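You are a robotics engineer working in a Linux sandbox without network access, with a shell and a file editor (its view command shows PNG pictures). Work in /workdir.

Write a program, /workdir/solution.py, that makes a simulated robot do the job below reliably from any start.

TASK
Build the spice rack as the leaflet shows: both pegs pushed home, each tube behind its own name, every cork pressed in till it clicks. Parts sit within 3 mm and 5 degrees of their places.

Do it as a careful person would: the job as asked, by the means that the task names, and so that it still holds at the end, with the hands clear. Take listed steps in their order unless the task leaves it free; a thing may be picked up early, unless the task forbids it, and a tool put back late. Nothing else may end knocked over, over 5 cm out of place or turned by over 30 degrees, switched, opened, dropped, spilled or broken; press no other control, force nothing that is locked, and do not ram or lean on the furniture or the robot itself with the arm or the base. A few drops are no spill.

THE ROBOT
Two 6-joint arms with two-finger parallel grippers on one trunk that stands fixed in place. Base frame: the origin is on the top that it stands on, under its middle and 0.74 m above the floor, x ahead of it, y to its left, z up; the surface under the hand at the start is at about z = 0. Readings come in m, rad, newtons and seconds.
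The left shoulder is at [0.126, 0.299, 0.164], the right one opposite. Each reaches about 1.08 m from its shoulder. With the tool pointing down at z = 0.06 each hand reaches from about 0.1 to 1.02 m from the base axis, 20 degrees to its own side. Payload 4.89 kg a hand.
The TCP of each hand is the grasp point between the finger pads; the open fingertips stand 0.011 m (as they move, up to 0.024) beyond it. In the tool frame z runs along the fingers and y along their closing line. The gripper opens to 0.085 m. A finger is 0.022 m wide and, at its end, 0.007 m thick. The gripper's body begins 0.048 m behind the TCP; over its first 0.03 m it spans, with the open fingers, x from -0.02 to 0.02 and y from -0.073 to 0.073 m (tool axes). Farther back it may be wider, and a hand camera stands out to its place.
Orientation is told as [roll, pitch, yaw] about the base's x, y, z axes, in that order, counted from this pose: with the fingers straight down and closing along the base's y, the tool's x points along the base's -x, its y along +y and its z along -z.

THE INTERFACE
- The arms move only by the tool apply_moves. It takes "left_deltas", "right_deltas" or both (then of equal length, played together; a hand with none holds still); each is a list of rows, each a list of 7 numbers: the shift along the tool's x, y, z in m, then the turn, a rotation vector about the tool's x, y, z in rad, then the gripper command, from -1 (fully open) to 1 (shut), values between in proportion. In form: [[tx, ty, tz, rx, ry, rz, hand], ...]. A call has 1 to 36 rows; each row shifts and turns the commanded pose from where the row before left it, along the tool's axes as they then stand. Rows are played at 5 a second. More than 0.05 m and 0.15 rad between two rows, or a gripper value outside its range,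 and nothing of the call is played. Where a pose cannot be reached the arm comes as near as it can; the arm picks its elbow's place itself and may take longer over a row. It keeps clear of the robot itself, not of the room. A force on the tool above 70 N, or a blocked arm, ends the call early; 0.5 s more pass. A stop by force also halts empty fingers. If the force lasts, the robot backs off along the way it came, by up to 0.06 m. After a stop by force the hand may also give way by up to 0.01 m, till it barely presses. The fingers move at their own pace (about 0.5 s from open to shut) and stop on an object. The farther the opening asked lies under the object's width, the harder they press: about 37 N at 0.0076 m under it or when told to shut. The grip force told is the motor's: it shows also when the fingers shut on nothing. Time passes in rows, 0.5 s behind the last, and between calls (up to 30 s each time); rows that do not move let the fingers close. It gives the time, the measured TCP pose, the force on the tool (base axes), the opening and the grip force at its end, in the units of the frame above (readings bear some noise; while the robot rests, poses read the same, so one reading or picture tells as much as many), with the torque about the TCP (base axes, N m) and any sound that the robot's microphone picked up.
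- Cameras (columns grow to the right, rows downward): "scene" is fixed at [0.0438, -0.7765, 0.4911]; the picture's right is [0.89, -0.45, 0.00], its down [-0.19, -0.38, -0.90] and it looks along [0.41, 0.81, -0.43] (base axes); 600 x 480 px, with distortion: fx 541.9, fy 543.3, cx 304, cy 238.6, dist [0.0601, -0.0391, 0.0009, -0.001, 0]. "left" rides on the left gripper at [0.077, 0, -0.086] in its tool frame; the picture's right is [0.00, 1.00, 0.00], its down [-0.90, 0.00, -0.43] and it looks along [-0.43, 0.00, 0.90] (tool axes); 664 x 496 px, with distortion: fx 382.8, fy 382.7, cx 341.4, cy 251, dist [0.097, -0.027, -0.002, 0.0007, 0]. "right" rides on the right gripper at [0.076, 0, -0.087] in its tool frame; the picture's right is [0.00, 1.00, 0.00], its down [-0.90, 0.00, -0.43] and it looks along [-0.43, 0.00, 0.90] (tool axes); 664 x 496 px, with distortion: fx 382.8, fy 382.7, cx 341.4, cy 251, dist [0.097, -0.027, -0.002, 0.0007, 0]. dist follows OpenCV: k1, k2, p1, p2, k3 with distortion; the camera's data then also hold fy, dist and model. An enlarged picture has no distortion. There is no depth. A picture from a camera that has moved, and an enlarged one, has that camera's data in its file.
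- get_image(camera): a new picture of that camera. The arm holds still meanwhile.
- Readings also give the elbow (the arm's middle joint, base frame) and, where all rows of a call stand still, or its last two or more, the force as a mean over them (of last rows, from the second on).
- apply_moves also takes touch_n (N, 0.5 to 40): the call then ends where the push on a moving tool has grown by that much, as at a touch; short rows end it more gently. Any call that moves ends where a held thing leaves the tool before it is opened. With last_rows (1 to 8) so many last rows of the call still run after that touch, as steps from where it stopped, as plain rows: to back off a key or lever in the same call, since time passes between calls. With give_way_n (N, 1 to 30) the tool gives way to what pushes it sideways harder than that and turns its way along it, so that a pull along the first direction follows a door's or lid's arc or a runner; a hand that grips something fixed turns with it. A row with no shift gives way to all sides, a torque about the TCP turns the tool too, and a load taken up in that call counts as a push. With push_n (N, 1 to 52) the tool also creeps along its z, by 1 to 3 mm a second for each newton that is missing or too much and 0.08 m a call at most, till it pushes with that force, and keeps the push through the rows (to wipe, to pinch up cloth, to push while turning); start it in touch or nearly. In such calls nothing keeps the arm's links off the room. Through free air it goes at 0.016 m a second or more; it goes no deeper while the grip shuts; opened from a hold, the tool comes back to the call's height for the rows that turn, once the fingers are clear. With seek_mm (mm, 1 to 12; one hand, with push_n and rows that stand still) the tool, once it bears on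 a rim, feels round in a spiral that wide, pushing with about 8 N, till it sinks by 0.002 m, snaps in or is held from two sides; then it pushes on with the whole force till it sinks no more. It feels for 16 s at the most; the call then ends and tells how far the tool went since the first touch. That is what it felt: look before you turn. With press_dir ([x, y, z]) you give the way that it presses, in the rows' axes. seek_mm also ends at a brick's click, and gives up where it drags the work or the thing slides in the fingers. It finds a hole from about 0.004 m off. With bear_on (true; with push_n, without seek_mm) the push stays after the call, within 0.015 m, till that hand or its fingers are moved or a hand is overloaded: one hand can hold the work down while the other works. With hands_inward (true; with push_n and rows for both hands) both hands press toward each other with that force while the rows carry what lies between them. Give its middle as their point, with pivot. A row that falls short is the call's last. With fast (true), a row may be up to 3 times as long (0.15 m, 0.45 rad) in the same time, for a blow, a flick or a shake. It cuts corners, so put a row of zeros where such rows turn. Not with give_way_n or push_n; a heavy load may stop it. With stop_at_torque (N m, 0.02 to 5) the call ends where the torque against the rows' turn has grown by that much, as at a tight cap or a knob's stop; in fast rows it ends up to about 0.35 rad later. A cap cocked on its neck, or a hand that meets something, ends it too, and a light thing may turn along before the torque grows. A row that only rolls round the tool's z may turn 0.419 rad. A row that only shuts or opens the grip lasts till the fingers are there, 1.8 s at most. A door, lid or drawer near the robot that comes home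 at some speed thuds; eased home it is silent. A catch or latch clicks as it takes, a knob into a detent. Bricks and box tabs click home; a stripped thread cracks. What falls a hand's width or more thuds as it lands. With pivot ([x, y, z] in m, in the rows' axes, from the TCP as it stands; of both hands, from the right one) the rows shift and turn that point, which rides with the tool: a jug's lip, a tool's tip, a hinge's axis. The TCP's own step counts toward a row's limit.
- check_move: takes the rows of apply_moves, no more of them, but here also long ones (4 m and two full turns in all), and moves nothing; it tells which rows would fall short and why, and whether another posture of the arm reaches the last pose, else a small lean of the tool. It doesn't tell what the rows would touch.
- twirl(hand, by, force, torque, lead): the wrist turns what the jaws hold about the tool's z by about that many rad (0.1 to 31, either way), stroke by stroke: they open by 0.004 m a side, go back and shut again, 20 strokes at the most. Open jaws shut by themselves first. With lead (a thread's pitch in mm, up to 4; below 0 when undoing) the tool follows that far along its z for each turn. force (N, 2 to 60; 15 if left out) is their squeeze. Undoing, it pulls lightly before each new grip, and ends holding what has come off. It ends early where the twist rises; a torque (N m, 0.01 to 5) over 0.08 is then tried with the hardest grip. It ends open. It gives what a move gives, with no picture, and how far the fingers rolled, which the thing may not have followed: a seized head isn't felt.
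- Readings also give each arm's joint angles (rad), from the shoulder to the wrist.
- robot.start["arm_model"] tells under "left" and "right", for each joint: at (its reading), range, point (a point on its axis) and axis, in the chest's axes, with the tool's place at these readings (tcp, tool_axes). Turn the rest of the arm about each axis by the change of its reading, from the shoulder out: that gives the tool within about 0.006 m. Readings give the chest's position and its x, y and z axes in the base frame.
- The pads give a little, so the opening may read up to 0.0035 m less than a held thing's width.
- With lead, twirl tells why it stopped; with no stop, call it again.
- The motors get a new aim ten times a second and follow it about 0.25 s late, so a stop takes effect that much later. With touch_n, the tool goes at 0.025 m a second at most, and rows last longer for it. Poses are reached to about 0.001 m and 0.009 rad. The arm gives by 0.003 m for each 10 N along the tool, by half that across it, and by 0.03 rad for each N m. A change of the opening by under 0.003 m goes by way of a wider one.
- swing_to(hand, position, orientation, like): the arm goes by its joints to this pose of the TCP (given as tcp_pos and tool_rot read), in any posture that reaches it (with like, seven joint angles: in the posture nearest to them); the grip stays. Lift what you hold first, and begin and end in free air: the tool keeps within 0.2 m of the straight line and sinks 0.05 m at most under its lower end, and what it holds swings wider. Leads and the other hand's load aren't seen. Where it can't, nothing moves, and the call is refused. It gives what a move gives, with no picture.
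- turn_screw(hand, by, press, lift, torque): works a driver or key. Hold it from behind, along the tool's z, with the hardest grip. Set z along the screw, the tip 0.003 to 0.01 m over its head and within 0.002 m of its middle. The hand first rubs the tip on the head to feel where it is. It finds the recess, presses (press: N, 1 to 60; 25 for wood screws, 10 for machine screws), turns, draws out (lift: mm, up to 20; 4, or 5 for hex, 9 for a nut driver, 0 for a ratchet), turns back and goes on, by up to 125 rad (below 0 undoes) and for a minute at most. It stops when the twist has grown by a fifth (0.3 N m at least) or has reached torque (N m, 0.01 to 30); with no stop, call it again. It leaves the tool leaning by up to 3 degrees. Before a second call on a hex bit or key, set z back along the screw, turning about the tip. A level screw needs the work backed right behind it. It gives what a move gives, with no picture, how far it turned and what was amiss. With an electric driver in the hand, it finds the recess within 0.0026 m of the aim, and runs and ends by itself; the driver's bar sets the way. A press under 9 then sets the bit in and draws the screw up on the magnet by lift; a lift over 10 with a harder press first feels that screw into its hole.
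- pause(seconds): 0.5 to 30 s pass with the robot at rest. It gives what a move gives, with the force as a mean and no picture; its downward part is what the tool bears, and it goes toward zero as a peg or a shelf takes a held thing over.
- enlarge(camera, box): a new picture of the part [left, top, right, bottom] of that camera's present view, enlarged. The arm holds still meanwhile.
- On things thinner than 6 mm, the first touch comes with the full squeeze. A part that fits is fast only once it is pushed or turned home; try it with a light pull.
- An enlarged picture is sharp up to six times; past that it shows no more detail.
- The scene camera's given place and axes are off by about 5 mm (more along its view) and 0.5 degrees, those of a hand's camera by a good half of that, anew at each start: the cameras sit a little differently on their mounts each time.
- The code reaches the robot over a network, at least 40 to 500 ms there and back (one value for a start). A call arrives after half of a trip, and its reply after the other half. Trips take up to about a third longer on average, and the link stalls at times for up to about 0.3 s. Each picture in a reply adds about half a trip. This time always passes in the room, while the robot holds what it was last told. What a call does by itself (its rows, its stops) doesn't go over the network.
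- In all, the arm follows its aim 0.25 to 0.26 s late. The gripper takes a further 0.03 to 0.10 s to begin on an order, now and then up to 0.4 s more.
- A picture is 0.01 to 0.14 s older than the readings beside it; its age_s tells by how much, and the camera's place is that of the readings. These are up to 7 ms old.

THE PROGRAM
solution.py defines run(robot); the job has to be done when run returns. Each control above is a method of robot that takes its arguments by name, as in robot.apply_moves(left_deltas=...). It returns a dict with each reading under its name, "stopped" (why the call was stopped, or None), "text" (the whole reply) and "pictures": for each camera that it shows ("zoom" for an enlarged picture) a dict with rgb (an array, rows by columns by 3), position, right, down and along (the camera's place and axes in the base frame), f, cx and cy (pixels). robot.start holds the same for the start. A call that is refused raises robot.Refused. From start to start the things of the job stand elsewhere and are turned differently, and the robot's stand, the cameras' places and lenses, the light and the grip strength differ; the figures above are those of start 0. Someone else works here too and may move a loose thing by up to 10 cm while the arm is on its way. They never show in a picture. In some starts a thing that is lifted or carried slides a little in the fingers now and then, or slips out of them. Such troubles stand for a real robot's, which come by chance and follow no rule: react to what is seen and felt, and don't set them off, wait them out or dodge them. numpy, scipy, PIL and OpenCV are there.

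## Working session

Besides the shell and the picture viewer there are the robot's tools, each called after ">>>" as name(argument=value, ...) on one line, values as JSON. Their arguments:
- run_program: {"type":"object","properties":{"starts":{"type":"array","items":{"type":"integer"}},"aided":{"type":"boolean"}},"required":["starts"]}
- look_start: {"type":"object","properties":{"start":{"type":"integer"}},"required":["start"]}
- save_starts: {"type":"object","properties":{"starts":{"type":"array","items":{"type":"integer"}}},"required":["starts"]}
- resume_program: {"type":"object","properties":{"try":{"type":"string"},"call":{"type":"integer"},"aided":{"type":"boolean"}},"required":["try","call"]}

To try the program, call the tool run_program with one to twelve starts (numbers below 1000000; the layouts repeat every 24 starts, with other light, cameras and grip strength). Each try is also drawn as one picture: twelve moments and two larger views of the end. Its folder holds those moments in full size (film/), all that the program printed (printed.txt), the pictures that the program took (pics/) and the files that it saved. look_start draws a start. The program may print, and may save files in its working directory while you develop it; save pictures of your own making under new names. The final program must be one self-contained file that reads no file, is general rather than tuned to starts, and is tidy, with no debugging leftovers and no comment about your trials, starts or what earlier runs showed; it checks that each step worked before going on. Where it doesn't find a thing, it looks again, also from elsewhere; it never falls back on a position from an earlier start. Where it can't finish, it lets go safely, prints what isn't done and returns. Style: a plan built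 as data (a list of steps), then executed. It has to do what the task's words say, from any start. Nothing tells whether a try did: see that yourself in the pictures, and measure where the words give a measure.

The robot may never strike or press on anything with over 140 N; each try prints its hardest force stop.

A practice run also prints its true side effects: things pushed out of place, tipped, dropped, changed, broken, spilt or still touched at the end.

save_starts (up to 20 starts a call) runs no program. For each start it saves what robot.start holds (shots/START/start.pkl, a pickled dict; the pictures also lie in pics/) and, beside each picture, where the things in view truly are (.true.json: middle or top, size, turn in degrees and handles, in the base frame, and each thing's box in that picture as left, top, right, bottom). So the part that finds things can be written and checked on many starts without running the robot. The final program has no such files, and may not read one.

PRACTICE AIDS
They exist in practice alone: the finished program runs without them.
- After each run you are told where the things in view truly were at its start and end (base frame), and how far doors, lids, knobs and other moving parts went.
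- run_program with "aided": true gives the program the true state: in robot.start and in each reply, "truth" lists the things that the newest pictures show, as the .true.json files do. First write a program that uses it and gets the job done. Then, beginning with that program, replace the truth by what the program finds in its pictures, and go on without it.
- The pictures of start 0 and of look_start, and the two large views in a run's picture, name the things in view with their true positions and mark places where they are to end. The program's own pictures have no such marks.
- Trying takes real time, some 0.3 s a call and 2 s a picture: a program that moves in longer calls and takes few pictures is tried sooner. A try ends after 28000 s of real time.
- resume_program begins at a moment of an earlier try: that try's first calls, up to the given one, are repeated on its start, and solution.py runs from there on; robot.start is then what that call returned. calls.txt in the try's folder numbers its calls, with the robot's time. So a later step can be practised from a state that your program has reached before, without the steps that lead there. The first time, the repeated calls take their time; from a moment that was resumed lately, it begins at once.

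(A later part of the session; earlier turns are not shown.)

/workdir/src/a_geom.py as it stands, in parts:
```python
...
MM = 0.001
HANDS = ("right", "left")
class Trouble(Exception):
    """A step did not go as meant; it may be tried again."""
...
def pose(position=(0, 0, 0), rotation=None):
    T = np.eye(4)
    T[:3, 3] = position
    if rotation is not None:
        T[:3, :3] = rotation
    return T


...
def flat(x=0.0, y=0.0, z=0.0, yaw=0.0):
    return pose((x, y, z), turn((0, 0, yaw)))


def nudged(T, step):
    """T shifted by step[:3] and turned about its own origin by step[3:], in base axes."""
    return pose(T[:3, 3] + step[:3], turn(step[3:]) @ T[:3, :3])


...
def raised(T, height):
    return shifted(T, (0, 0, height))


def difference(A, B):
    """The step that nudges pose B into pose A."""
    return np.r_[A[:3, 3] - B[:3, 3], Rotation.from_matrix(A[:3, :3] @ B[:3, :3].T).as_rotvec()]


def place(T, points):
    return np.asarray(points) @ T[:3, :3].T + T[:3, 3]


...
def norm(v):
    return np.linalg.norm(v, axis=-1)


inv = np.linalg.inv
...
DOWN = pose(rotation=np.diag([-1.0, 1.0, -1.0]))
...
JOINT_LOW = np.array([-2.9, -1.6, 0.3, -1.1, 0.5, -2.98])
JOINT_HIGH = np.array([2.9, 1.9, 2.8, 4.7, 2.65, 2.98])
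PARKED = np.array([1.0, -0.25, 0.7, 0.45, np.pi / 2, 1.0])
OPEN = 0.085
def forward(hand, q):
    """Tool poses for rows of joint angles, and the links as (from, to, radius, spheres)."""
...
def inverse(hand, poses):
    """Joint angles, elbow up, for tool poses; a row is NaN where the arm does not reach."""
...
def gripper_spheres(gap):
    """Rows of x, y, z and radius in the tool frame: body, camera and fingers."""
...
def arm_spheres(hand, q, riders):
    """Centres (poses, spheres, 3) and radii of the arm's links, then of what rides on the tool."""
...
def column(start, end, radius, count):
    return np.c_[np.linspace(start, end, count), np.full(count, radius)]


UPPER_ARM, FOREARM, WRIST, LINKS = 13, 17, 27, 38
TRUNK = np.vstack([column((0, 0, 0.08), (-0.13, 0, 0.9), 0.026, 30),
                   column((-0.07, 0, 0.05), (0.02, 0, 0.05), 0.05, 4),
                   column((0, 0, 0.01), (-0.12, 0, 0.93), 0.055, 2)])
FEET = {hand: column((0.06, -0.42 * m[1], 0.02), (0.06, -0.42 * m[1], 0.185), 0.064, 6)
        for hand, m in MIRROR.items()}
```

```bash
cd /workdir/src; cat > b_world.py <<'EOF'


# ---------------------------------------------------------------- the things on the table

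def solid(centre, half, radius=0.0):
    """An upright box in mm, grown sideways by radius: a cylinder if it has no width."""
    return np.r_[centre, half, radius] * MM


SOLIDS = {
    "plinth": [solid((0, 0, 12), (180, 42.5, 12))],
    "rail": [solid((0, 0, 7), (180, 22, 7))],
    "upright": [solid((0, 0, 40), (9, 22, 26)), solid((0, 0, 50.5), (9, 12, 50.5))],
    "peg": [solid((0, -20, 0), (8, 12, 8)), solid((0, 12, 0), (4, 20, 4))],
    "tube": [solid((0, 0, 65), (0, 0, 65), 12.25)],
    "cork": [solid((0, 0, 18.5), (0, 0, 6.5), 13.2), solid((0, 0, 6), (0, 0, 6), 9.7)],
    "holder": [solid((0, 0, 15), (108, 54, 15))],
    "block": [solid((0, 0, 10), (65, 33, 10))],
    "leaflet": [solid((0, 0, 0), (210, 150, 3))],
}
LOAD_SPHERES = {
    "rail": np.vstack([column((-168, y, 7), (168, y, 7), 14, 18) for y in (-11, 11)]) * MM,
    "upright": np.vstack([column((0, y, 10), (0, y, 60), 14, 4) for y in (-11, 11)]) * MM,
    "peg": column((0, -24, 0), (0, 26, 0), 10, 5) * MM,
    "tube": column((0, 0, 10), (0, 0, 100), 14, 7) * MM,
    "cork": column((0, 0, 10), (0, 0, 16), 14, 2) * MM,
}


@dataclass(eq=False)
class Thing:
    kind: str
    T: np.ndarray
    name: str = ""
    seat: np.ndarray = None  # its pose on the plinth, once it is built in


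def distance_to(things, points):
    """Distance from each point to the nearest of the things."""
    nearest = np.full(points.shape[:-1], 1.0)
    for thing in things:
        local = (points - thing.T[:3, 3]) @ thing.T[:3, :3]
        for s in SOLIDS[thing.kind]:
            d = np.abs(local - s[:3]) - s[3:6]
            aside = np.hypot(np.maximum(d[..., 0], 0), np.maximum(d[..., 1], 0)) - s[6]
            gap = np.hypot(np.maximum(aside, 0), np.maximum(d[..., 2], 0))
            nearest = np.minimum(nearest, gap)
    return nearest


def sphere_gaps(centres, radii, others):
    d = cdist(centres.reshape(-1, 3), others[:, :3]) - others[:, 3]
    return d.min(axis=1).reshape(centres.shape[:-1]) - radii


class Table:
    """What is known to stand on the table, and how much room it leaves an arm."""

    def __init__(self):
        self.things = []
        self.walls = np.array([0.76, 0.68])

    def all(self, kind):
        return [t for t in self.things if t.kind == kind]

    def loose(self, kind, name=""):
        return [t for t in self.all(kind) if t.seat is None and t.name == name]

    def room(self, hand, q, riders, other_arm, ignore=()):
        """Per pose and sphere: the distance to the things, and the room to spare to the robot."""
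        lawful = ((q > JOINT_LOW) & (q < JOINT_HIGH)).all(axis=1)
        centres, radii = arm_spheres(hand, np.where(lawful[:, None], q, PARKED), riders)
        things = distance_to([t for t in self.things if t not in ignore], centres)
        walls = (self.walls - centres[..., :2]).min(axis=2)
        things = np.minimum(things, walls) - radii
        robot = np.minimum(sphere_gaps(centres, radii, TRUNK) - 0.005,
                           sphere_gaps(centres, radii, other_arm) - 0.024)
        own = norm(centres[:, WRIST:, None] - centres[:, None, :UPPER_ARM]) - radii[:UPPER_ARM]
        own = np.minimum(own.min(axis=2), sphere_gaps(centres[:, WRIST:], 0, FEET[hand]))
        robot[:, WRIST:] = np.minimum(robot[:, WRIST:], own - radii[WRIST:] - 0.028)
        robot[~lawful] = -1.0
        return things, robot
EOF
cat > d_arm.py <<'EOF'


# ---------------------------------------------------------------- moving an arm

TRAVEL_MARGIN = 0.025
LEVELS = (0.0, 0.2, 0.26, 0.32, 0.38, 0.46)


def straight(A, B, count):
    step = difference(B, A)
    return np.array([nudged(A, step * t) for t in np.linspace(0, 1, count + 1)[1:]])


def paced(poses):
    """Rows along a finely sampled leg, starting and ending slowly."""
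    steps = np.array([difference(b, a) for a, b in zip(poses, poses[1:])])
    effort = np.maximum(norm(steps[:, :3]) / 0.042, norm(steps[:, 3:]) / 0.125)
    effort = np.r_[0, np.cumsum(effort + 1e-9)]
    count = int(np.ceil(effort[-1])) + 2
    speed = np.minimum(1, 0.35 * np.minimum(np.arange(count) + 1, count - np.arange(count)))
    at = np.interp(np.cumsum(speed) / speed.sum() * effort[-1], effort, np.arange(len(poses)))
    index = np.minimum(at.astype(int), len(steps) - 1)
    return [nudged(poses[i], steps[i] * (a - i)) for i, a in zip(index, at)]


class Arm:
    """One arm with its gripper and camera. Every move starts from the measured pose."""

    def __init__(self, cell, hand):
        self.cell, self.hand = cell, hand
        self.gap = OPEN
        self.load = None
        self.hold = None  # the pose of the load in the tool frame
        self.mount = np.zeros(6)  # how the camera sits off its given place

    def read(self, name):
        return np.array(self.cell.reply[f"{self.hand}_{name}"])

    @property
    def T(self):
        return pose(self.read("tcp_pos"), Rotation.from_euler("xyz", self.read("tool_rot")).as_matrix()) @ DOWN

    @property
    def q(self):
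        return inverse(self.hand, self.T)[0]

    @property
    def other(self):
        return next(arm for arm in self.cell.arms if arm is not self)

    def riders(self, gap=None, kind=None, hold=None):
        """Spheres of the gripper and its load: the present ones, or those of a planned grasp."""
        if gap is None:
            gap, hold = float(self.read("finger_gap")), self.hold
            kind = self.load.kind if self.load else None
        balls = gripper_spheres(gap)
        if kind is None:
            return balls
        load = LOAD_SPHERES[kind]
        return np.vstack([balls, np.c_[place(hold, load[:, :3]), load[:, 3]]])

    def spheres(self, q):
        centres, radii = arm_spheres(self.hand, q, self.riders())
        return np.vstack([np.c_[centres[0], radii], FEET[self.hand]])

    def room(self, q, riders, ignore=(), other_q=PARKED):
        ignore = list(ignore) + [self.load]
        return self.cell.table.room(self.hand, q, riders, self.other.spheres(other_q), ignore)

    def play(self, poses, still=0, **options):
        """Plays poses as rows and returns why the arm stopped early, or None."""
        command = 1 - 2 * self.gap / OPEN
        rows = []
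        for A, B in zip([self.T] + list(poses), poses):
            D = inv(A) @ B
            rows.append([*D[:3, 3], *Rotation.from_matrix(D[:3, :3]).as_rotvec(), command])
        rows = np.array(rows + [[0.0] * 6 + [command]] * still)
        for chunk in np.array_split(rows, -(-len(rows) // 36)):
            reply = self.cell.move(**{self.hand + "_deltas": chunk.tolist()}, **options)
            if "out of reach" in reply["text"]:
                raise Trouble(f"the {self.hand} arm fell short of a pose")
            if reply["stopped"]:
                return reply["stopped"]
        return None

    def grip(self, gap):
        self.gap = gap
        self.play([], still=1)

    def glide(self, goal, **options):
        """A straight move through free air."""
        stopped = self.play(paced([self.T, goal]), **options)
        if stopped:
            raise Trouble(stopped)

    def route(self, goal):
        """Legs to the goal that keep clear of everything: up, across by the joints, and down."""
        start, riders, other_q = self.T, self.riders(), self.other.q
        things, robot = self.room(inverse(self.hand, [start, goal]), riders, other_q=other_q)
        need = np.minimum(things.min(axis=0) - 2 * MM, TRAVEL_MARGIN)
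        need_robot = np.clip(robot.min(axis=0) - 2 * MM, -0.03, 0)

        def clear(leg):
            things, robot = self.room(inverse(self.hand, leg), riders, other_q=other_q)
            return (things >= need).all() and (robot >= need_robot).all()

        def across(A, B):
            qa, qb = inverse(self.hand, [A, B])
            count = int(np.nan_to_num(np.abs(qb - qa).max()) / 0.03) + 2
            return forward(self.hand, np.linspace(qa, qb, count))[0]

        ends = []
        for level in LEVELS:
            A, B = (raised(T, max(0, level - T[2, 3])) for T in (start, goal))
            up, down = [start, *straight(start, A, 12)], [B, *straight(B, goal, 12)]
            if clear(up) and clear(down):
                ends.append((up, down))
                if clear(across(A, B)):
                    return [up, across(A, B), down]
        for _ in range(150 if ends else 0):
            up, down = ends[self.cell.dice.integers(len(ends))]
            x, y, z, yaw = self.cell.dice.uniform((0.25, -0.3, 0.2, -np.pi), (0.6, 0.3, 0.55, np.pi))
            via = flat(x, y, z, yaw) @ DOWN
            legs = [across(up[-1], via), across(via, down[0])]
            if all(clear(leg) for leg in legs):
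                return [up, *legs, down]
        raise Trouble(f"no clear way for the {self.hand} arm")

    def travel(self, goal):
        legs = [leg for leg in self.route(goal) if norm(difference(leg[0], leg[-1])) > MM]
        stopped = self.play([T for leg in legs for T in paced(leg)], still=1)
        if stopped:
            raise Trouble(stopped)

    def park(self):
        if np.abs(self.q - PARKED).max() > 0.05:
            self.travel(forward(self.hand, PARKED)[0][0])
EOF
cat > /tmp/run.py <<'EOF'
import pickle
LENS = pose((0.0765, 0, -0.0865), np.array([[0, 1, 0], [-0.9026, 0, -0.4305], [-0.4305, 0, 0.9026]]).T)
def aimed(eye, target, yaw):
    along = np.subtract(target, eye) / norm(np.subtract(target, eye))
    right = np.cross([np.cos(yaw), np.sin(yaw), 0], along); right /= norm(right)
    return pose(eye, np.c_[right, np.cross(along, right), along]) @ inv(LENS)
class Cell:
    def __init__(s,robot):
        s.robot=robot; s.reply=robot.start; s.table=Table(); s.arms=[Arm(s,h) for h in HANDS]; s.dice=np.random.default_rng(0)
    def move(s,**k):
        s.reply=s.robot.apply_moves(**k); return s.reply
def run(robot):
    c=Cell(robot); out=[]
    def snap(a):
        r=robot.get_image(camera=a.hand); out.append(dict(hand=a.hand,pic=r['pictures'][a.hand],truth=r.get('truth'),q={b.hand:b.q for b in c.arms},T=a.T))
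    for a in c.arms: a.glide(raised(a.T,0.42-a.T[2,3]))
    c.arms[0].park()
    for a,views in ((c.arms[1],[((.52,.36,.5),(.5,.42,0)),((.3,.28,.5),(.36,.4,0)),((.52,.1,.5),(.56,.1,0)),((.28,.03,.5),(.3,0,0))]),
                    (c.arms[0],[((.28,-.16,.5),(.3,-.32,0)),((.54,-.2,.5),(.52,-.38,0)),((.52,-.03,.5),(.54,-.08,0)),((.3,.02,.5),(.32,.05,0))])):
        for e,t in views:
            a.travel(aimed(e,t,0)); snap(a); print(a.hand,a.q.round(2))
        P=[t for o in out for t in o['truth'] if 'plinth' in t['name']][0]; x,y,_=P['centre']
        for yaw in (-1.9,-.6,.6,1.9):
            yaw=yaw+(.6 if a.hand=='right' else -.6)
            G=aimed((x-.06*np.cos(yaw),y-.06*np.sin(yaw),.33),(x+.03*np.cos(yaw),y+.03*np.sin(yaw),0),yaw)
            try: a.travel(G); snap(a)
            except Trouble as e: print(e)
        a.park()
    pickle.dump(out,open('survey.pkl','wb'))
EOF
cd /workdir; cat src/a_geom.py src/b_world.py src/d_arm.py /tmp/run.py > solution.py; python3 - <<'EOF'
exec(open('solution.py').read())
print(aimed((.3,0,.5),(.3,0,0),0).round(2))
for h,views in (('left',[((.52,.36,.5),(.5,.42,0)),((.3,.28,.5),(.36,.4,0)),((.52,.1,.5),(.56,.1,0)),((.28,.03,.5),(.3,0,0))]),('right',[((.28,-.16,.5),(.3,-.32,0)),((.54,-.2,.5),(.52,-.38,0)),((.52,-.03,.5),(.54,-.08,0)),((.3,.02,.5),(.32,.05,0))])):
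    for e,t in views: T=aimed(e,t,0); print(h,T[:3,3].round(2),inverse(h,T).round(2))
EOF
```

```text
[[-0.9   0.   -0.43  0.33]
 [ 0.    1.    0.    0.  ]
 [ 0.43  0.   -0.9   0.39]
 [ 0.    0.    0.    1.  ]]
left [0.55 0.37 0.39] [[-0.1   0.28  1.11  0.91  1.72 -0.04]]
left [0.34 0.3  0.4 ] [[ 0.09 -0.24  1.61  1.02  1.76  0.17]]
left [0.56 0.1  0.39] [[0.3  0.45 0.85 0.95 1.47 0.28]]
left [0.32 0.02 0.39] [[0.57 0.05 1.38 1.11 1.31 0.51]]
right [ 0.32 -0.19  0.4 ] [[ 0.4  -0.08  1.48  0.9   1.67  0.49]]
right [ 0.57 -0.24  0.39] [[0.19 0.47 0.82 0.74 1.78 0.33]]
right [ 0.56 -0.04  0.39] [[0.41 0.61 0.59 0.79 1.5  0.41]]
right [0.34 0.03 0.39] [[0.62 0.17 1.25 1.11 1.29 0.57]]
```

>>> run_program(starts=[0,1,2,3,4,5,6,7,8,9,10,11], aided=true)

```text
start 0: the program ran to its end; ended at 80 s after 37 calls; force stops 0; side effects: none; picture: runs/015_start0/film.png
truly, at the start (base frame, m): slate plinth middle [0.29, 0.102, 0.012], turned -89.0 degrees; oak upright middle [0.318, -0.203, 0.051], turned 105.0 degrees; walnut peg middle [0.472, 0.208, 0.008], turned 157.0 degrees; oak upright middle [0.305, -0.389, 0.051], turned -29.0 degrees; walnut peg middle [0.459, -0.06, 0.008], turned -107.0 degrees; oak rail middle [0.38, 0.086, 0.007], turned -91.0 degrees; red pepper tube middle [0.376, 0.415, 0.073], turned -84.0 degrees; oregano tube middle [0.431, 0.447, 0.073], turned -84.0 degrees; turmeric tube middle [0.371, 0.469, 0.073], turned -84.0 degrees; cajun tube middle [0.426, 0.501, 0.073], turned -84.0 degrees; garlic tube middle [0.365, 0.522, 0.073], turned -84.0 degrees; cayenne tube middle [0.381, 0.361, 0.073], turned -84.0 degrees; curry tube middle [0.436, 0.394, 0.073], turned -84.0 degrees; cork stopper middle [0.438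, 0.11, 0.013], turned 73.0 degrees; cork stopper middle [0.531, -0.232, 0.013], turned 41.0 degrees; cork stopper middle [0.31, -0.273, 0.013], turned -142.0 degrees
truly, at the end (base frame, m): slate plinth middle [0.29, 0.102, 0.012], turned -89.0 degrees; oak upright middle [0.318, -0.203, 0.051], turned 105.0 degrees; walnut peg middle [0.472, 0.208, 0.008], turned 157.0 degrees; oak upright middle [0.305, -0.389, 0.051], turned -29.0 degrees; walnut peg middle [0.459, -0.06, 0.008], turned -107.0 degrees; oak rail middle [0.38, 0.086, 0.007], turned -91.0 degrees; red pepper tube middle [0.376, 0.415, 0.073], turned -84.0 degrees; oregano tube middle [0.431, 0.447, 0.073], turned -84.0 degrees; turmeric tube middle [0.371, 0.469, 0.073], turned -84.0 degrees; cajun tube middle [0.426, 0.501, 0.073], turned -84.0 degrees; garlic tube middle [0.365, 0.522, 0.073], turned -84.0 degrees; cayenne tube middle [0.381, 0.361, 0.073], turned -84.0 degrees; curry tube middle [0.436, 0.394, 0.073], turned -84.0 degrees; cork stopper middle [0.438, 0.11, 0.013], turned 73.0 degrees; cork stopper middle [0.531, -0.232, 0.013], turned 41.0 degrees; cork stopper middle [0.31, -0.273, 0.013], turned -142.0 degrees
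left [-0.1   0.28  1.1   0.9   1.73 -0.04]
left [ 0.09 -0.25  1.61  1.01  1.76  0.17]
left [0.3  0.45 0.85 0.95 1.47 0.28]
left [0.57 0.04 1.39 1.11 1.31 0.52]
right [ 0.4  -0.08  1.49  0.91  1.68  0.49]
right [0.19 0.47 0.82 0.74 1.78 0.34]
right [0.41 0.61 0.6  0.8  1.5  0.41]
right [0.62 0.17 1.25 1.11 1.29 0.57]

start 1: the program ran to its end; ended at 75 s after 37 calls; force stops 0; side effects: none; picture: runs/015_start1/film.png
truly, at the start (base frame, m): slate plinth middle [0.235, 0.108, 0.012], turned -94.0 degrees; oak upright middle [0.452, -0.376, 0.051], turned -153.0 degrees; walnut peg middle [0.444, 0.216, 0.008], turned -164.0 degrees; oak upright middle [0.267, -0.299, 0.051], turned -23.0 degrees; walnut peg middle [0.446, 0.028, 0.008], turned -100.0 degrees; oak rail middle [0.361, 0.111, 0.007], turned -87.0 degrees; red pepper tube middle [0.408, 0.388, 0.073], turned -55.0 degrees; oregano tube middle [0.44, 0.443, 0.073], turned -55.0 degrees; turmeric tube middle [0.377, 0.433, 0.073], turned -55.0 degrees; cajun tube middle [0.41, 0.488, 0.073], turned -55.0 degrees; garlic tube middle [0.347, 0.477, 0.073], turned -55.0 degrees; cayenne tube middle [0.439, 0.344, 0.073], turned -55.0 degrees; curry tube middle [0.471, 0.399, 0.073], turned -55.0 degrees; cork stopper middle [0.539, -0.18, 0.013], turned -65.0 degrees; cork stopper middle [0.188, -0.219, 0.013], turned -59.0 degrees; cork stopper middle [0.495, -0.064, 0.013], turned 97.0 degrees
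truly, at the end (base frame, m): slate plinth middle [0.235, 0.108, 0.012], turned -94.0 degrees; oak upright middle [0.452, -0.376, 0.051], turned -153.0 degrees; walnut peg middle [0.444, 0.216, 0.008], turned -164.0 degrees; oak upright middle [0.267, -0.299, 0.051], turned -23.0 degrees; walnut peg middle [0.446, 0.028, 0.008], turned -100.0 degrees; oak rail middle [0.361, 0.111, 0.007], turned -87.0 degrees; red pepper tube middle [0.408, 0.388, 0.073], turned -55.0 degrees; oregano tube middle [0.44, 0.443, 0.073], turned -55.0 degrees; turmeric tube middle [0.377, 0.433, 0.073], turned -55.0 degrees; cajun tube middle [0.41, 0.488, 0.073], turned -55.0 degrees; garlic tube middle [0.347, 0.477, 0.073], turned -55.0 degrees; cayenne tube middle [0.439, 0.344, 0.073], turned -55.0 degrees; curry tube middle [0.471, 0.399, 0.073], turned -55.0 degrees; cork stopper middle [0.099, -0.245, 0.013], turned 154.0 degrees; cork stopper middle [0.539, -0.18, 0.013], turned -65.0 degrees; cork stopper middle [0.188, -0.219, 0.013], turned -59.0 degrees
left [-0.11  0.28  1.1   0.9   1.72 -0.04]
left [ 0.1  -0.24  1.62  1.02  1.76  0.17]
left [0.3  0.44 0.85 0.95 1.47 0.28]
left [0.57 0.04 1.39 1.11 1.31 0.51]
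right [ 0.4  -0.09  1.49  0.91  1.68  0.48]
right [0.19 0.48 0.82 0.74 1.78 0.34]
right [0.41 0.62 0.58 0.79 1.5  0.41]
right [0.62 0.17 1.25 1.12 1.29 0.57]

start 2: the program crashed; ended at 48 s after 25 calls; force stops 0; side effects: none; picture: runs/015_start2/film.png
truly, at the start (base frame, m): slate plinth middle [0.288, 0.014, 0.012], turned -87.0 degrees; oak upright middle [0.198, -0.05, 0.051], turned 119.0 degrees; walnut peg middle [0.487, 0.058, 0.008], turned -79.0 degrees; oak upright middle [0.121, -0.072, 0.051], turned 51.0 degrees; walnut peg middle [0.468, -0.133, 0.008], turned -90.0 degrees; oak rail middle [0.385, -0.031, 0.007], turned 93.0 degrees; red pepper tube middle [0.409, 0.254, 0.073], turned -94.0 degrees; oregano tube middle [0.469, 0.278, 0.073], turned -94.0 degrees; turmeric tube middle [0.413, 0.308, 0.073], turned -94.0 degrees; cajun tube middle [0.472, 0.331, 0.073], turned -94.0 degrees; garlic tube middle [0.416, 0.362, 0.073], turned -94.0 degrees; cayenne tube middle [0.406, 0.2, 0.073], turned -94.0 degrees; curry tube middle [0.466, 0.224, 0.073], turned -94.0 degrees; cork stopper middle [0.193, 0.006, 0.013], turned 65.0 degrees; cork stopper middle [0.321, -0.521, 0.013], turned 59.0 degrees; cork stopper middle [0.51, -0.396, 0.013], turned 78.0 degrees
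truly, at the end (base frame, m): slate plinth middle [0.288, 0.014, 0.012], turned -87.0 degrees; oak upright middle [0.198, -0.05, 0.051], turned 119.0 degrees; walnut peg middle [0.487, 0.058, 0.008], turned -79.0 degrees; oak upright middle [0.121, -0.072, 0.051], turned 51.0 degrees; walnut peg middle [0.468, -0.133, 0.008], turned -90.0 degrees; oak rail middle [0.385, -0.031, 0.007], turned 93.0 degrees; red pepper tube middle [0.409, 0.254, 0.073], turned -94.0 degrees; oregano tube middle [0.469, 0.278, 0.073], turned -94.0 degrees; turmeric tube middle [0.413, 0.308, 0.073], turned -94.0 degrees; cajun tube middle [0.472, 0.331, 0.073], turned -94.0 degrees; garlic tube middle [0.416, 0.362, 0.073], turned -94.0 degrees; cayenne tube middle [0.406, 0.2, 0.073], turned -94.0 degrees; curry tube middle [0.466, 0.224, 0.073], turned -94.0 degrees; cork stopper middle [0.193, 0.006, 0.013], turned 65.0 degrees; cork stopper middle [0.321, -0.521, 0.013], turned 59.0 degrees; cork stopper middle [0.51, -0.396, 0.013], turned 78.0 degrees
left [-0.11  0.28  1.1   0.91  1.73 -0.04]
left [ 0.09 -0.24  1.61  1.01  1.76  0.16]
left [0.3  0.45 0.85 0.95 1.47 0.28]
left [0.56 0.04 1.38 1.11 1.31 0.51]
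right [ 0.4  -0.09  1.49  0.9   1.68  0.48]
right [0.19 0.48 0.82 0.75 1.78 0.33]
Traceback (most recent call last):
  File "solution.py", line 412, in run
    a.travel(aimed(e,t,0)); snap(a); print(a.hand,a.q.round(2))
    ~~~~~~~~^^^^^^^^^^^^^^
  File "solution.py", line 387, in travel
    raise Trouble(stopped)
<run_path>.Trouble: stopped in row 5 (right hand): the arm was blocked (hand on something outside); the commanded pose is now the measured one

start 3: the program ran to its end; ended at 75 s after 37 calls; force stops 0; side effects: none; picture: runs/015_start3/film.png
truly, at the start (base frame, m): slate plinth middle [0.297, 0.102, 0.012], turned -90.0 degrees; oak upright middle [0.511, -0.177, 0.051], turned -29.0 degrees; walnut peg middle [0.473, 0.233, 0.008], turned 24.0 degrees; oak upright middle [0.114, -0.15, 0.051], turned -33.0 degrees; walnut peg middle [0.473, 0.079, 0.008], turned -86.0 degrees; oak rail middle [0.389, 0.111, 0.007], turned -89.0 degrees; red pepper tube middle [0.317, 0.431, 0.073], turned -106.0 degrees; oregano tube middle [0.38, 0.44, 0.073], turned -106.0 degrees; turmeric tube middle [0.332, 0.482, 0.073], turned -106.0 degrees; cajun tube middle [0.395, 0.492, 0.073], turned -106.0 degrees; garlic tube middle [0.347, 0.534, 0.073], turned -106.0 degrees; cayenne tube middle [0.302, 0.379, 0.073], turned -106.0 degrees; curry tube middle [0.365, 0.389, 0.073], turned -106.0 degrees; cork stopper middle [0.197, 0.103, 0.013], turned 99.0 degrees; cork stopper middle [0.284, -0.381, 0.013], turned 33.0 degrees; cork stopper middle [0.339, -0.253, 0.013], turned 14.0 degrees
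truly, at the end (base frame, m): slate plinth middle [0.297, 0.102, 0.012], turned -90.0 degrees; oak upright middle [0.511, -0.177, 0.051], turned -29.0 degrees; walnut peg middle [0.473, 0.233, 0.008], turned 24.0 degrees; oak upright middle [0.114, -0.15, 0.051], turned -33.0 degrees; walnut peg middle [0.473, 0.079, 0.008], turned -86.0 degrees; oak rail middle [0.389, 0.111, 0.007], turned -89.0 degrees; red pepper tube middle [0.317, 0.431, 0.073], turned -106.0 degrees; oregano tube middle [0.38, 0.44, 0.073], turned -106.0 degrees; turmeric tube middle [0.332, 0.482, 0.073], turned -106.0 degrees; cajun tube middle [0.395, 0.492, 0.073], turned -106.0 degrees; garlic tube middle [0.347, 0.534, 0.073], turned -106.0 degrees; cayenne tube middle [0.302, 0.379, 0.073], turned -106.0 degrees; curry tube middle [0.365, 0.389, 0.073], turned -106.0 degrees; cork stopper middle [0.197, 0.103, 0.013], turned 99.0 degrees; cork stopper middle [0.284, -0.381, 0.013], turned 33.0 degrees; cork stopper middle [0.339, -0.253, 0.013], turned 14.0 degrees
left [-0.1   0.28  1.1   0.9   1.72 -0.03]
left [ 0.09 -0.24  1.62  1.02  1.77  0.16]
left [0.3  0.45 0.85 0.95 1.47 0.28]
left [0.57 0.04 1.39 1.12 1.31 0.52]
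right [ 0.4  -0.08  1.48  0.9   1.67  0.49]
right [0.19 0.48 0.82 0.74 1.78 0.33]
right [0.41 0.61 0.59 0.8  1.5  0.42]
right [0.62 0.17 1.25 1.11 1.29 0.57]

start 4: the program ran to its end; ended at 73 s after 37 calls; force stops 0; side effects: none; picture: runs/015_start4/film.png
truly, at the start (base frame, m): slate plinth middle [0.277, -0.021, 0.012], turned -86.0 degrees; oak upright middle [0.205, -0.332, 0.051], turned -12.0 degrees; walnut peg middle [0.471, 0.118, 0.008], turned -78.0 degrees; oak upright middle [0.524, -0.365, 0.051], turned 26.0 degrees; walnut peg middle [0.472, -0.06, 0.008], turned -105.0 degrees; oak rail middle [0.392, 0.017, 0.007], turned -89.0 degrees; red pepper tube middle [0.356, 0.3, 0.073], turned -60.0 degrees; oregano tube middle [0.392, 0.353, 0.073], turned -60.0 degrees; turmeric tube middle [0.328, 0.347, 0.073], turned -60.0 degrees; cajun tube middle [0.365, 0.399, 0.073], turned -60.0 degrees; garlic tube middle [0.301, 0.393, 0.073], turned -60.0 degrees; cayenne tube middle [0.383, 0.254, 0.073], turned -60.0 degrees; curry tube middle [0.419, 0.306, 0.073], turned -60.0 degrees; cork stopper middle [0.448, -0.147, 0.013], turned 80.0 degrees; cork stopper middle [0.278, -0.405, 0.013], turned 127.0 degrees; cork stopper middle [0.284, -0.284, 0.013], turned -157.0 degrees
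truly, at the end (base frame, m): slate plinth middle [0.277, -0.021, 0.012], turned -86.0 degrees; oak upright middle [0.205, -0.332, 0.051], turned -12.0 degrees; walnut peg middle [0.471, 0.118, 0.008], turned -78.0 degrees; oak upright middle [0.524, -0.365, 0.051], turned 26.0 degrees; walnut peg middle [0.472, -0.06, 0.008], turned -105.0 degrees; oak rail middle [0.392, 0.017, 0.007], turned -89.0 degrees; red pepper tube middle [0.356, 0.3, 0.073], turned -60.0 degrees; oregano tube middle [0.392, 0.353, 0.073], turned -60.0 degrees; turmeric tube middle [0.328, 0.347, 0.073], turned -60.0 degrees; cajun tube middle [0.365, 0.399, 0.073], turned -60.0 degrees; garlic tube middle [0.301, 0.393, 0.073], turned -60.0 degrees; cayenne tube middle [0.383, 0.254, 0.073], turned -60.0 degrees; curry tube middle [0.419, 0.306, 0.073], turned -60.0 degrees; cork stopper middle [0.448, -0.147, 0.013], turned 80.0 degrees; cork stopper middle [0.278, -0.405, 0.013], turned 127.0 degrees; cork stopper middle [0.069, -0.058, 0.013], turned -125.0 degrees
left [-0.1   0.28  1.1   0.91  1.72 -0.04]
left [ 0.09 -0.24  1.61  1.02  1.76  0.16]
left [0.3  0.44 0.86 0.96 1.47 0.28]
left [0.57 0.05 1.38 1.11 1.31 0.51]
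right [ 0.4  -0.08  1.47  0.89  1.67  0.49]
right [0.19 0.47 0.82 0.75 1.78 0.34]
right [0.41 0.61 0.59 0.79 1.5  0.41]
right [0.63 0.17 1.25 1.12 1.29 0.57]

start 5: the program ran to its end; ended at 75 s after 37 calls; force stops 0; side effects: none; picture: runs/015_start5/film.png
truly, at the start (base frame, m): slate plinth middle [0.296, 0.1, 0.012], turned -90.0 degrees; oak upright middle [0.379, -0.097, 0.051], turned 90.0 degrees; walnut peg middle [0.472, 0.202, 0.008], turned -62.0 degrees; oak upright middle [0.524, -0.274, 0.051], turned -55.0 degrees; walnut peg middle [0.471, -0.012, 0.008], turned 21.0 degrees; oak rail middle [0.386, 0.095, 0.007], turned -87.0 degrees; red pepper tube middle [0.316, 0.433, 0.073], turned -67.0 degrees; oregano tube middle [0.359, 0.481, 0.073], turned -67.0 degrees; turmeric tube middle [0.295, 0.483, 0.073], turned -67.0 degrees; cajun tube middle [0.338, 0.53, 0.073], turned -67.0 degrees; garlic tube middle [0.274, 0.533, 0.073], turned -67.0 degrees; cayenne tube middle [0.336, 0.383, 0.073], turned -67.0 degrees; curry tube middle [0.379, 0.431, 0.073], turned -67.0 degrees; cork stopper middle [0.218, 0.077, 0.013], turned 39.0 degrees; cork stopper middle [0.457, -0.351, 0.013], turned -55.0 degrees; cork stopper middle [0.34, -0.181, 0.013], turned -58.0 degrees
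truly, at the end (base frame, m): slate plinth middle [0.296, 0.1, 0.012], turned -90.0 degrees; oak upright middle [0.379, -0.097, 0.051], turned 90.0 degrees; walnut peg middle [0.472, 0.202, 0.008], turned -62.0 degrees; oak upright middle [0.524, -0.274, 0.051], turned -55.0 degrees; walnut peg middle [0.471, -0.012, 0.008], turned 21.0 degrees; oak rail middle [0.386, 0.095, 0.007], turned -87.0 degrees; red pepper tube middle [0.316, 0.433, 0.073], turned -67.0 degrees; oregano tube middle [0.359, 0.481, 0.073], turned -67.0 degrees; turmeric tube middle [0.295, 0.483, 0.073], turned -67.0 degrees; cajun tube middle [0.338, 0.53, 0.073], turned -67.0 degrees; garlic tube middle [0.274, 0.533, 0.073], turned -67.0 degrees; cayenne tube middle [0.336, 0.383, 0.073], turned -67.0 degrees; curry tube middle [0.379, 0.431, 0.073], turned -67.0 degrees; cork stopper middle [0.218, 0.077, 0.013], turned 39.0 degrees; cork stopper middle [0.457, -0.351, 0.013], turned -55.0 degrees; cork stopper middle [0.34, -0.181, 0.013], turned -58.0 degrees
left [-0.1   0.27  1.11  0.91  1.72 -0.04]
left [ 0.09 -0.24  1.61  1.01  1.76  0.16]
left [0.3  0.45 0.85 0.95 1.47 0.28]
left [0.57 0.04 1.38 1.11 1.31 0.52]
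right [ 0.4  -0.08  1.48  0.9   1.67  0.49]
right [0.18 0.48 0.81 0.74 1.79 0.33]
right [0.41 0.62 0.59 0.8  1.5  0.42]
right [0.63 0.16 1.26 1.12 1.29 0.57]

start 6: the program crashed; ended at 52 s after 25 calls; force stops 0; side effects: none; picture: runs/015_start6/film.png
truly, at the start (base frame, m): slate plinth middle [0.307, 0.001, 0.012], turned -93.0 degrees; oak upright middle [0.203, -0.051, 0.051], turned 128.0 degrees; walnut peg middle [0.473, 0.175, 0.008], turned -6.0 degrees; oak upright middle [0.325, -0.377, 0.051], turned 2.0 degrees; walnut peg middle [0.485, -0.066, 0.008], turned -88.0 degrees; oak rail middle [0.408, 0.007, 0.007], turned -88.0 degrees; red pepper tube middle [0.357, 0.322, 0.073], turned -75.0 degrees; oregano tube middle [0.405, 0.364, 0.073], turned -75.0 degrees; turmeric tube middle [0.342, 0.374, 0.073], turned -75.0 degrees; cajun tube middle [0.391, 0.416, 0.073], turned -75.0 degrees; garlic tube middle [0.328, 0.426, 0.073], turned -75.0 degrees; cayenne tube middle [0.371, 0.27, 0.073], turned -75.0 degrees; curry tube middle [0.42, 0.312, 0.073], turned -75.0 degrees; cork stopper middle [0.327, -0.213, 0.013], turned -85.0 degrees; cork stopper middle [0.471, -0.181, 0.013], turned -106.0 degrees; cork stopper middle [0.533, -0.435, 0.013], turned -158.0 degrees
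truly, at the end (base frame, m): slate plinth middle [0.307, 0.001, 0.012], turned -93.0 degrees; oak upright middle [0.203, -0.051, 0.051], turned 128.0 degrees; walnut peg middle [0.473, 0.175, 0.008], turned -6.0 degrees; oak upright middle [0.325, -0.377, 0.051], turned 2.0 degrees; walnut peg middle [0.485, -0.066, 0.008], turned -88.0 degrees; oak rail middle [0.408, 0.007, 0.007], turned -88.0 degrees; red pepper tube middle [0.357, 0.322, 0.073], turned -75.0 degrees; oregano tube middle [0.405, 0.364, 0.073], turned -75.0 degrees; turmeric tube middle [0.342, 0.374, 0.073], turned -75.0 degrees; cajun tube middle [0.391, 0.416, 0.073], turned -75.0 degrees; garlic tube middle [0.328, 0.426, 0.073], turned -75.0 degrees; cayenne tube middle [0.371, 0.27, 0.073], turned -75.0 degrees; curry tube middle [0.42, 0.312, 0.073], turned -75.0 degrees; cork stopper middle [0.094, -0.29, 0.013], turned -69.0 degrees; cork stopper middle [0.327, -0.213, 0.013], turned -85.0 degrees; cork stopper middle [0.471, -0.181, 0.013], turned -106.0 degrees
left [-0.11  0.27  1.11  0.91  1.72 -0.04]
left [ 0.1  -0.23  1.61  1.01  1.77  0.17]
left [0.3  0.45 0.85 0.95 1.46 0.27]
left [0.57 0.05 1.38 1.11 1.31 0.52]
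right [ 0.4  -0.09  1.49  0.9   1.67  0.49]
right [0.19 0.48 0.81 0.74 1.78 0.34]
Traceback (most recent call last):
  File "solution.py", line 412, in run
    a.travel(aimed(e,t,0)); snap(a); print(a.hand,a.q.round(2))
    ~~~~~~~~^^^^^^^^^^^^^^
  File "solution.py", line 387, in travel
    raise Trouble(stopped)
<run_path>.Trouble: stopped in row 4 (right hand): the arm was blocked; the commanded pose is now the measured one

start 7: the program ran to its end; ended at 77 s after 37 calls; force stops 0; side effects: none; picture: runs/015_start7/film.png
truly, at the start (base frame, m): slate plinth middle [0.265, 0.114, 0.012], turned -91.0 degrees; oak upright middle [0.308, -0.229, 0.051], turned -18.0 degrees; walnut peg middle [0.463, 0.1, 0.008], turned -31.0 degrees; oak upright middle [0.176, -0.222, 0.051], turned 25.0 degrees; walnut peg middle [0.473, 0.011, 0.008], turned 62.0 degrees; oak rail middle [0.38, 0.092, 0.007], turned -83.0 degrees; red pepper tube middle [0.32, 0.404, 0.073], turned -101.0 degrees; oregano tube middle [0.382, 0.42, 0.073], turned -101.0 degrees; turmeric tube middle [0.33, 0.457, 0.073], turned -101.0 degrees; cajun tube middle [0.392, 0.473, 0.073], turned -101.0 degrees; garlic tube middle [0.34, 0.51, 0.073], turned -101.0 degrees; cayenne tube middle [0.309, 0.351, 0.073], turned -101.0 degrees; curry tube middle [0.371, 0.367, 0.073], turned -101.0 degrees; cork stopper middle [0.254, -0.171, 0.013], turned 154.0 degrees; cork stopper middle [0.152, 0.081, 0.013], turned -81.0 degrees; cork stopper middle [0.53, -0.265, 0.013], turned 9.0 degrees
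truly, at the end (base frame, m): slate plinth middle [0.265, 0.114, 0.012], turned -91.0 degrees; oak upright middle [0.308, -0.229, 0.051], turned -18.0 degrees; walnut peg middle [0.463, 0.1, 0.008], turned -31.0 degrees; oak upright middle [0.176, -0.222, 0.051], turned 25.0 degrees; walnut peg middle [0.473, 0.011, 0.008], turned 62.0 degrees; oak rail middle [0.38, 0.092, 0.007], turned -83.0 degrees; red pepper tube middle [0.32, 0.404, 0.073], turned -101.0 degrees; oregano tube middle [0.382, 0.42, 0.073], turned -101.0 degrees; turmeric tube middle [0.33, 0.457, 0.073], turned -101.0 degrees; cajun tube middle [0.392, 0.473, 0.073], turned -101.0 degrees; garlic tube middle [0.34, 0.51, 0.073], turned -101.0 degrees; cayenne tube middle [0.309, 0.351, 0.073], turned -101.0 degrees; curry tube middle [0.371, 0.367, 0.073], turned -101.0 degrees; cork stopper middle [0.254, -0.171, 0.013], turned 154.0 degrees; cork stopper middle [0.152, 0.081, 0.013], turned -81.0 degrees; cork stopper middle [0.53, -0.265, 0.013], turned 9.0 degrees
left [-0.1   0.27  1.12  0.91  1.73 -0.04]
left [ 0.1  -0.24  1.62  1.02  1.76  0.17]
left [0.3  0.45 0.85 0.95 1.47 0.28]
left [0.56 0.04 1.38 1.1  1.3  0.51]
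right [ 0.4  -0.08  1.48  0.91  1.67  0.49]
right [0.18 0.45 0.85 0.76 1.78 0.33]
right [0.41 0.63 0.58 0.79 1.5  0.41]
right [0.63 0.17 1.24 1.11 1.29 0.57]

start 8: the program ran to its end; ended at 76 s after 37 calls; force stops 0; side effects: none; picture: runs/015_start8/film.png
truly, at the start (base frame, m): slate plinth middle [0.291, 0.1, 0.012], turned -88.0 degrees; oak upright middle [0.208, -0.166, 0.051], turned 120.0 degrees; walnut peg middle [0.473, 0.218, 0.008], turned -102.0 degrees; oak upright middle [0.357, -0.143, 0.051], turned -7.0 degrees; walnut peg middle [0.482, 0.037, 0.008], turned 105.0 degrees; oak rail middle [0.401, 0.081, 0.007], turned -90.0 degrees; red pepper tube middle [0.349, 0.383, 0.073], turned -72.0 degrees; oregano tube middle [0.396, 0.427, 0.073], turned -72.0 degrees; turmeric tube middle [0.332, 0.434, 0.073], turned -72.0 degrees; cajun tube middle [0.378, 0.478, 0.073], turned -72.0 degrees; garlic tube middle [0.315, 0.485, 0.073], turned -72.0 degrees; cayenne tube middle [0.366, 0.332, 0.073], turned -72.0 degrees; curry tube middle [0.413, 0.375, 0.073], turned -72.0 degrees; cork stopper middle [0.177, 0.142, 0.013], turned -179.0 degrees; cork stopper middle [0.129, 0.034, 0.013], turned 58.0 degrees; cork stopper middle [0.517, -0.243, 0.013], turned 2.0 degrees
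truly, at the end (base frame, m): slate plinth middle [0.291, 0.1, 0.012], turned -88.0 degrees; oak upright middle [0.208, -0.166, 0.051], turned 120.0 degrees; walnut peg middle [0.473, 0.218, 0.008], turned -102.0 degrees; oak upright middle [0.357, -0.143, 0.051], turned -7.0 degrees; walnut peg middle [0.482, 0.037, 0.008], turned 105.0 degrees; oak rail middle [0.401, 0.081, 0.007], turned -90.0 degrees; red pepper tube middle [0.349, 0.383, 0.073], turned -72.0 degrees; oregano tube middle [0.396, 0.427, 0.073], turned -72.0 degrees; turmeric tube middle [0.332, 0.434, 0.073], turned -72.0 degrees; cajun tube middle [0.378, 0.478, 0.073], turned -72.0 degrees; garlic tube middle [0.315, 0.485, 0.073], turned -72.0 degrees; cayenne tube middle [0.366, 0.332, 0.073], turned -72.0 degrees; curry tube middle [0.413, 0.375, 0.073], turned -72.0 degrees; cork stopper middle [0.177, 0.142, 0.013], turned -179.0 degrees; cork stopper middle [0.129, 0.034, 0.013], turned 58.0 degrees; cork stopper middle [0.517, -0.243, 0.013], turned 2.0 degrees
left [-0.11  0.28  1.1   0.9   1.72 -0.04]
left [ 0.09 -0.25  1.62  1.02  1.76  0.17]
left [0.3  0.45 0.84 0.94 1.46 0.28]
left [0.57 0.04 1.39 1.12 1.31 0.52]
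right [ 0.4  -0.09  1.48  0.9   1.67  0.49]
right [0.19 0.48 0.82 0.74 1.78 0.33]
right [0.41 0.61 0.59 0.79 1.5  0.42]
right [0.62 0.17 1.25 1.11 1.29 0.57]

start 9: the program ran to its end; ended at 67 s after 37 calls; force stops 0; side effects: none; picture: runs/015_start9/film.png
truly, at the start (base frame, m): slate plinth middle [0.213, 0.059, 0.012], turned -94.0 degrees; oak upright middle [0.13, -0.299, 0.051], turned -40.0 degrees; walnut peg middle [0.487, 0.169, 0.008], turned -54.0 degrees; oak upright middle [0.214, -0.28, 0.051], turned -79.0 degrees; walnut peg middle [0.484, -0.022, 0.008], turned -135.0 degrees; oak rail middle [0.402, 0.091, 0.007], turned -89.0 degrees; red pepper tube middle [0.293, 0.392, 0.073], turned -96.0 degrees; oregano tube middle [0.353, 0.412, 0.073], turned -96.0 degrees; turmeric tube middle [0.299, 0.445, 0.073], turned -96.0 degrees; cajun tube middle [0.359, 0.466, 0.073], turned -96.0 degrees; garlic tube middle [0.305, 0.499, 0.073], turned -96.0 degrees; cayenne tube middle [0.287, 0.338, 0.073], turned -96.0 degrees; curry tube middle [0.347, 0.358, 0.073], turned -96.0 degrees; cork stopper middle [0.314, -0.127, 0.013], turned 78.0 degrees; cork stopper middle [0.31, -0.008, 0.013], turned 115.0 degrees; cork stopper middle [0.176, -0.231, 0.013], turned 10.0 degrees
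truly, at the end (base frame, m): slate plinth middle [0.213, 0.059, 0.012], turned -94.0 degrees; oak upright middle [0.13, -0.299, 0.051], turned -40.0 degrees; walnut peg middle [0.487, 0.169, 0.008], turned -54.0 degrees; oak upright middle [0.214, -0.28, 0.051], turned -79.0 degrees; walnut peg middle [0.484, -0.022, 0.008], turned -135.0 degrees; oak rail middle [0.402, 0.091, 0.007], turned -89.0 degrees; red pepper tube middle [0.293, 0.392, 0.073], turned -96.0 degrees; oregano tube middle [0.353, 0.412, 0.073], turned -96.0 degrees; turmeric tube middle [0.299, 0.445, 0.073], turned -96.0 degrees; cajun tube middle [0.359, 0.466, 0.073], turned -96.0 degrees; garlic tube middle [0.305, 0.499, 0.073], turned -96.0 degrees; cayenne tube middle [0.287, 0.338, 0.073], turned -96.0 degrees; curry tube middle [0.347, 0.358, 0.073], turned -96.0 degrees; cork stopper middle [0.314, -0.127, 0.013], turned 78.0 degrees; cork stopper middle [0.31, -0.008, 0.013], turned 115.0 degrees; cork stopper middle [0.176, -0.231, 0.013], turned 10.0 degrees
left [-0.11  0.27  1.11  0.91  1.72 -0.04]
left [ 0.1  -0.24  1.61  1.01  1.76  0.18]
left [0.29 0.45 0.85 0.95 1.47 0.27]
left [0.57 0.05 1.38 1.12 1.31 0.52]
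right [ 0.4  -0.08  1.49  0.9   1.67  0.49]
right [0.19 0.47 0.82 0.75 1.78 0.34]
right [0.41 0.62 0.57 0.78 1.5  0.42]
right [0.62 0.16 1.26 1.12 1.29 0.57]

start 10: the program crashed; ended at 47 s after 25 calls; force stops 0; side effects: none; picture: runs/015_start10/film.png
truly, at the start (base frame, m): slate plinth middle [0.29, 0.015, 0.012], turned -89.0 degrees; oak upright middle [0.199, -0.094, 0.051], turned 4.0 degrees; walnut peg middle [0.477, 0.138, 0.008], turned -62.0 degrees; oak upright middle [0.339, -0.214, 0.051], turned -43.0 degrees; walnut peg middle [0.491, -0.075, 0.008], turned -103.0 degrees; oak rail middle [0.405, 0.002, 0.007], turned -89.0 degrees; red pepper tube middle [0.398, 0.298, 0.073], turned -101.0 degrees; oregano tube middle [0.46, 0.314, 0.073], turned -101.0 degrees; turmeric tube middle [0.407, 0.351, 0.073], turned -101.0 degrees; cajun tube middle [0.469, 0.367, 0.073], turned -101.0 degrees; garlic tube middle [0.417, 0.404, 0.073], turned -101.0 degrees; cayenne tube middle [0.388, 0.245, 0.073], turned -101.0 degrees; curry tube middle [0.45, 0.26, 0.073], turned -101.0 degrees; cork stopper middle [0.147, -0.321, 0.013], turned -11.0 degrees; cork stopper middle [0.505, -0.249, 0.013], turned 33.0 degrees; cork stopper middle [0.396, -0.398, 0.013], turned -17.0 degrees
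truly, at the end (base frame, m): slate plinth middle [0.29, 0.015, 0.012], turned -89.0 degrees; oak upright middle [0.199, -0.094, 0.051], turned 4.0 degrees; walnut peg middle [0.477, 0.138, 0.008], turned -62.0 degrees; oak upright middle [0.339, -0.214, 0.051], turned -43.0 degrees; walnut peg middle [0.491, -0.075, 0.008], turned -103.0 degrees; oak rail middle [0.405, 0.002, 0.007], turned -89.0 degrees; red pepper tube middle [0.398, 0.298, 0.073], turned -101.0 degrees; oregano tube middle [0.46, 0.314, 0.073], turned -101.0 degrees; turmeric tube middle [0.407, 0.351, 0.073], turned -101.0 degrees; cajun tube middle [0.469, 0.367, 0.073], turned -101.0 degrees; garlic tube middle [0.417, 0.404, 0.073], turned -101.0 degrees; cayenne tube middle [0.388, 0.245, 0.073], turned -101.0 degrees; curry tube middle [0.45, 0.26, 0.073], turned -101.0 degrees; cork stopper middle [0.147, -0.321, 0.013], turned -11.0 degrees; cork stopper middle [0.505, -0.249, 0.013], turned 33.0 degrees; cork stopper middle [0.396, -0.398, 0.013], turned -17.0 degrees
left [-0.1   0.28  1.1   0.9   1.73 -0.04]
left [ 0.09 -0.24  1.61  1.01  1.76  0.17]
left [0.3  0.43 0.88 0.97 1.47 0.28]
left [0.57 0.06 1.36 1.1  1.31 0.51]
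right [ 0.4  -0.08  1.48  0.9   1.68  0.49]
right [0.19 0.48 0.82 0.74 1.78 0.33]
Traceback (most recent call last):
  File "solution.py", line 412, in run
    a.travel(aimed(e,t,0)); snap(a); print(a.hand,a.q.round(2))
    ~~~~~~~~^^^^^^^^^^^^^^
  File "solution.py", line 387, in travel
    raise Trouble(stopped)
<run_path>.Trouble: stopped in row 4 (right hand): the arm was blocked; the commanded pose is now the measured one

start 11: the program crashed; ended at 46 s after 25 calls; force stops 0; side effects: none; picture: runs/015_start11/film.png
truly, at the start (base frame, m): slate plinth middle [0.284, -0.003, 0.012], turned -95.0 degrees; oak upright middle [0.457, -0.19, 0.051], turned -139.0 degrees; walnut peg middle [0.479, 0.11, 0.008], turned -98.0 degrees; oak upright middle [0.645, -0.312, 0.051], turned -155.0 degrees; walnut peg middle [0.479, -0.048, 0.008], turned -34.0 degrees; oak rail middle [0.391, 0.006, 0.007], turned -89.0 degrees; red pepper tube middle [0.397, 0.282, 0.073], turned -76.0 degrees; oregano tube middle [0.447, 0.322, 0.073], turned -76.0 degrees; turmeric tube middle [0.384, 0.335, 0.073], turned -76.0 degrees; cajun tube middle [0.434, 0.375, 0.073], turned -76.0 degrees; garlic tube middle [0.371, 0.387, 0.073], turned -76.0 degrees; cayenne tube middle [0.41, 0.23, 0.073], turned -76.0 degrees; curry tube middle [0.46, 0.27, 0.073], turned -76.0 degrees; cork stopper middle [0.181, -0.108, 0.013], turned 61.0 degrees; cork stopper middle [0.217, -0.388, 0.013], turned 85.0 degrees; cork stopper middle [0.308, -0.309, 0.013], turned 64.0 degrees
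truly, at the end (base frame, m): slate plinth middle [0.284, -0.003, 0.012], turned -95.0 degrees; oak upright middle [0.457, -0.19, 0.051], turned -139.0 degrees; walnut peg middle [0.479, 0.11, 0.008], turned -98.0 degrees; oak upright middle [0.645, -0.312, 0.051], turned -155.0 degrees; walnut peg middle [0.479, -0.048, 0.008], turned -34.0 degrees; oak rail middle [0.391, 0.006, 0.007], turned -89.0 degrees; red pepper tube middle [0.397, 0.282, 0.073], turned -76.0 degrees; oregano tube middle [0.447, 0.322, 0.073], turned -76.0 degrees; turmeric tube middle [0.384, 0.335, 0.073], turned -76.0 degrees; cajun tube middle [0.434, 0.375, 0.073], turned -76.0 degrees; garlic tube middle [0.371, 0.387, 0.073], turned -76.0 degrees; cayenne tube middle [0.41, 0.23, 0.073], turned -76.0 degrees; curry tube middle [0.46, 0.27, 0.073], turned -76.0 degrees; cork stopper middle [0.181, -0.108, 0.013], turned 61.0 degrees; cork stopper middle [0.217, -0.388, 0.013], turned 85.0 degrees; cork stopper middle [0.308, -0.309, 0.013], turned 64.0 degrees
left [-0.1   0.27  1.11  0.91  1.72 -0.04]
left [ 0.09 -0.24  1.61  1.01  1.76  0.17]
left [0.3  0.45 0.85 0.95 1.47 0.28]
left [0.57 0.04 1.39 1.11 1.31 0.52]
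right [ 0.4  -0.08  1.48  0.9   1.68  0.48]
right [0.19 0.47 0.83 0.75 1.78 0.33]
Traceback (most recent call last):
  File "solution.py", line 412, in run
    a.travel(aimed(e,t,0)); snap(a); print(a.hand,a.q.round(2))
    ~~~~~~~~^^^^^^^^^^^^^^
  File "solution.py", line 387, in travel
    raise Trouble(stopped)
<run_path>.Trouble: stopped in row 4 (right hand): the arm was blocked; the commanded pose is now the measured one
```

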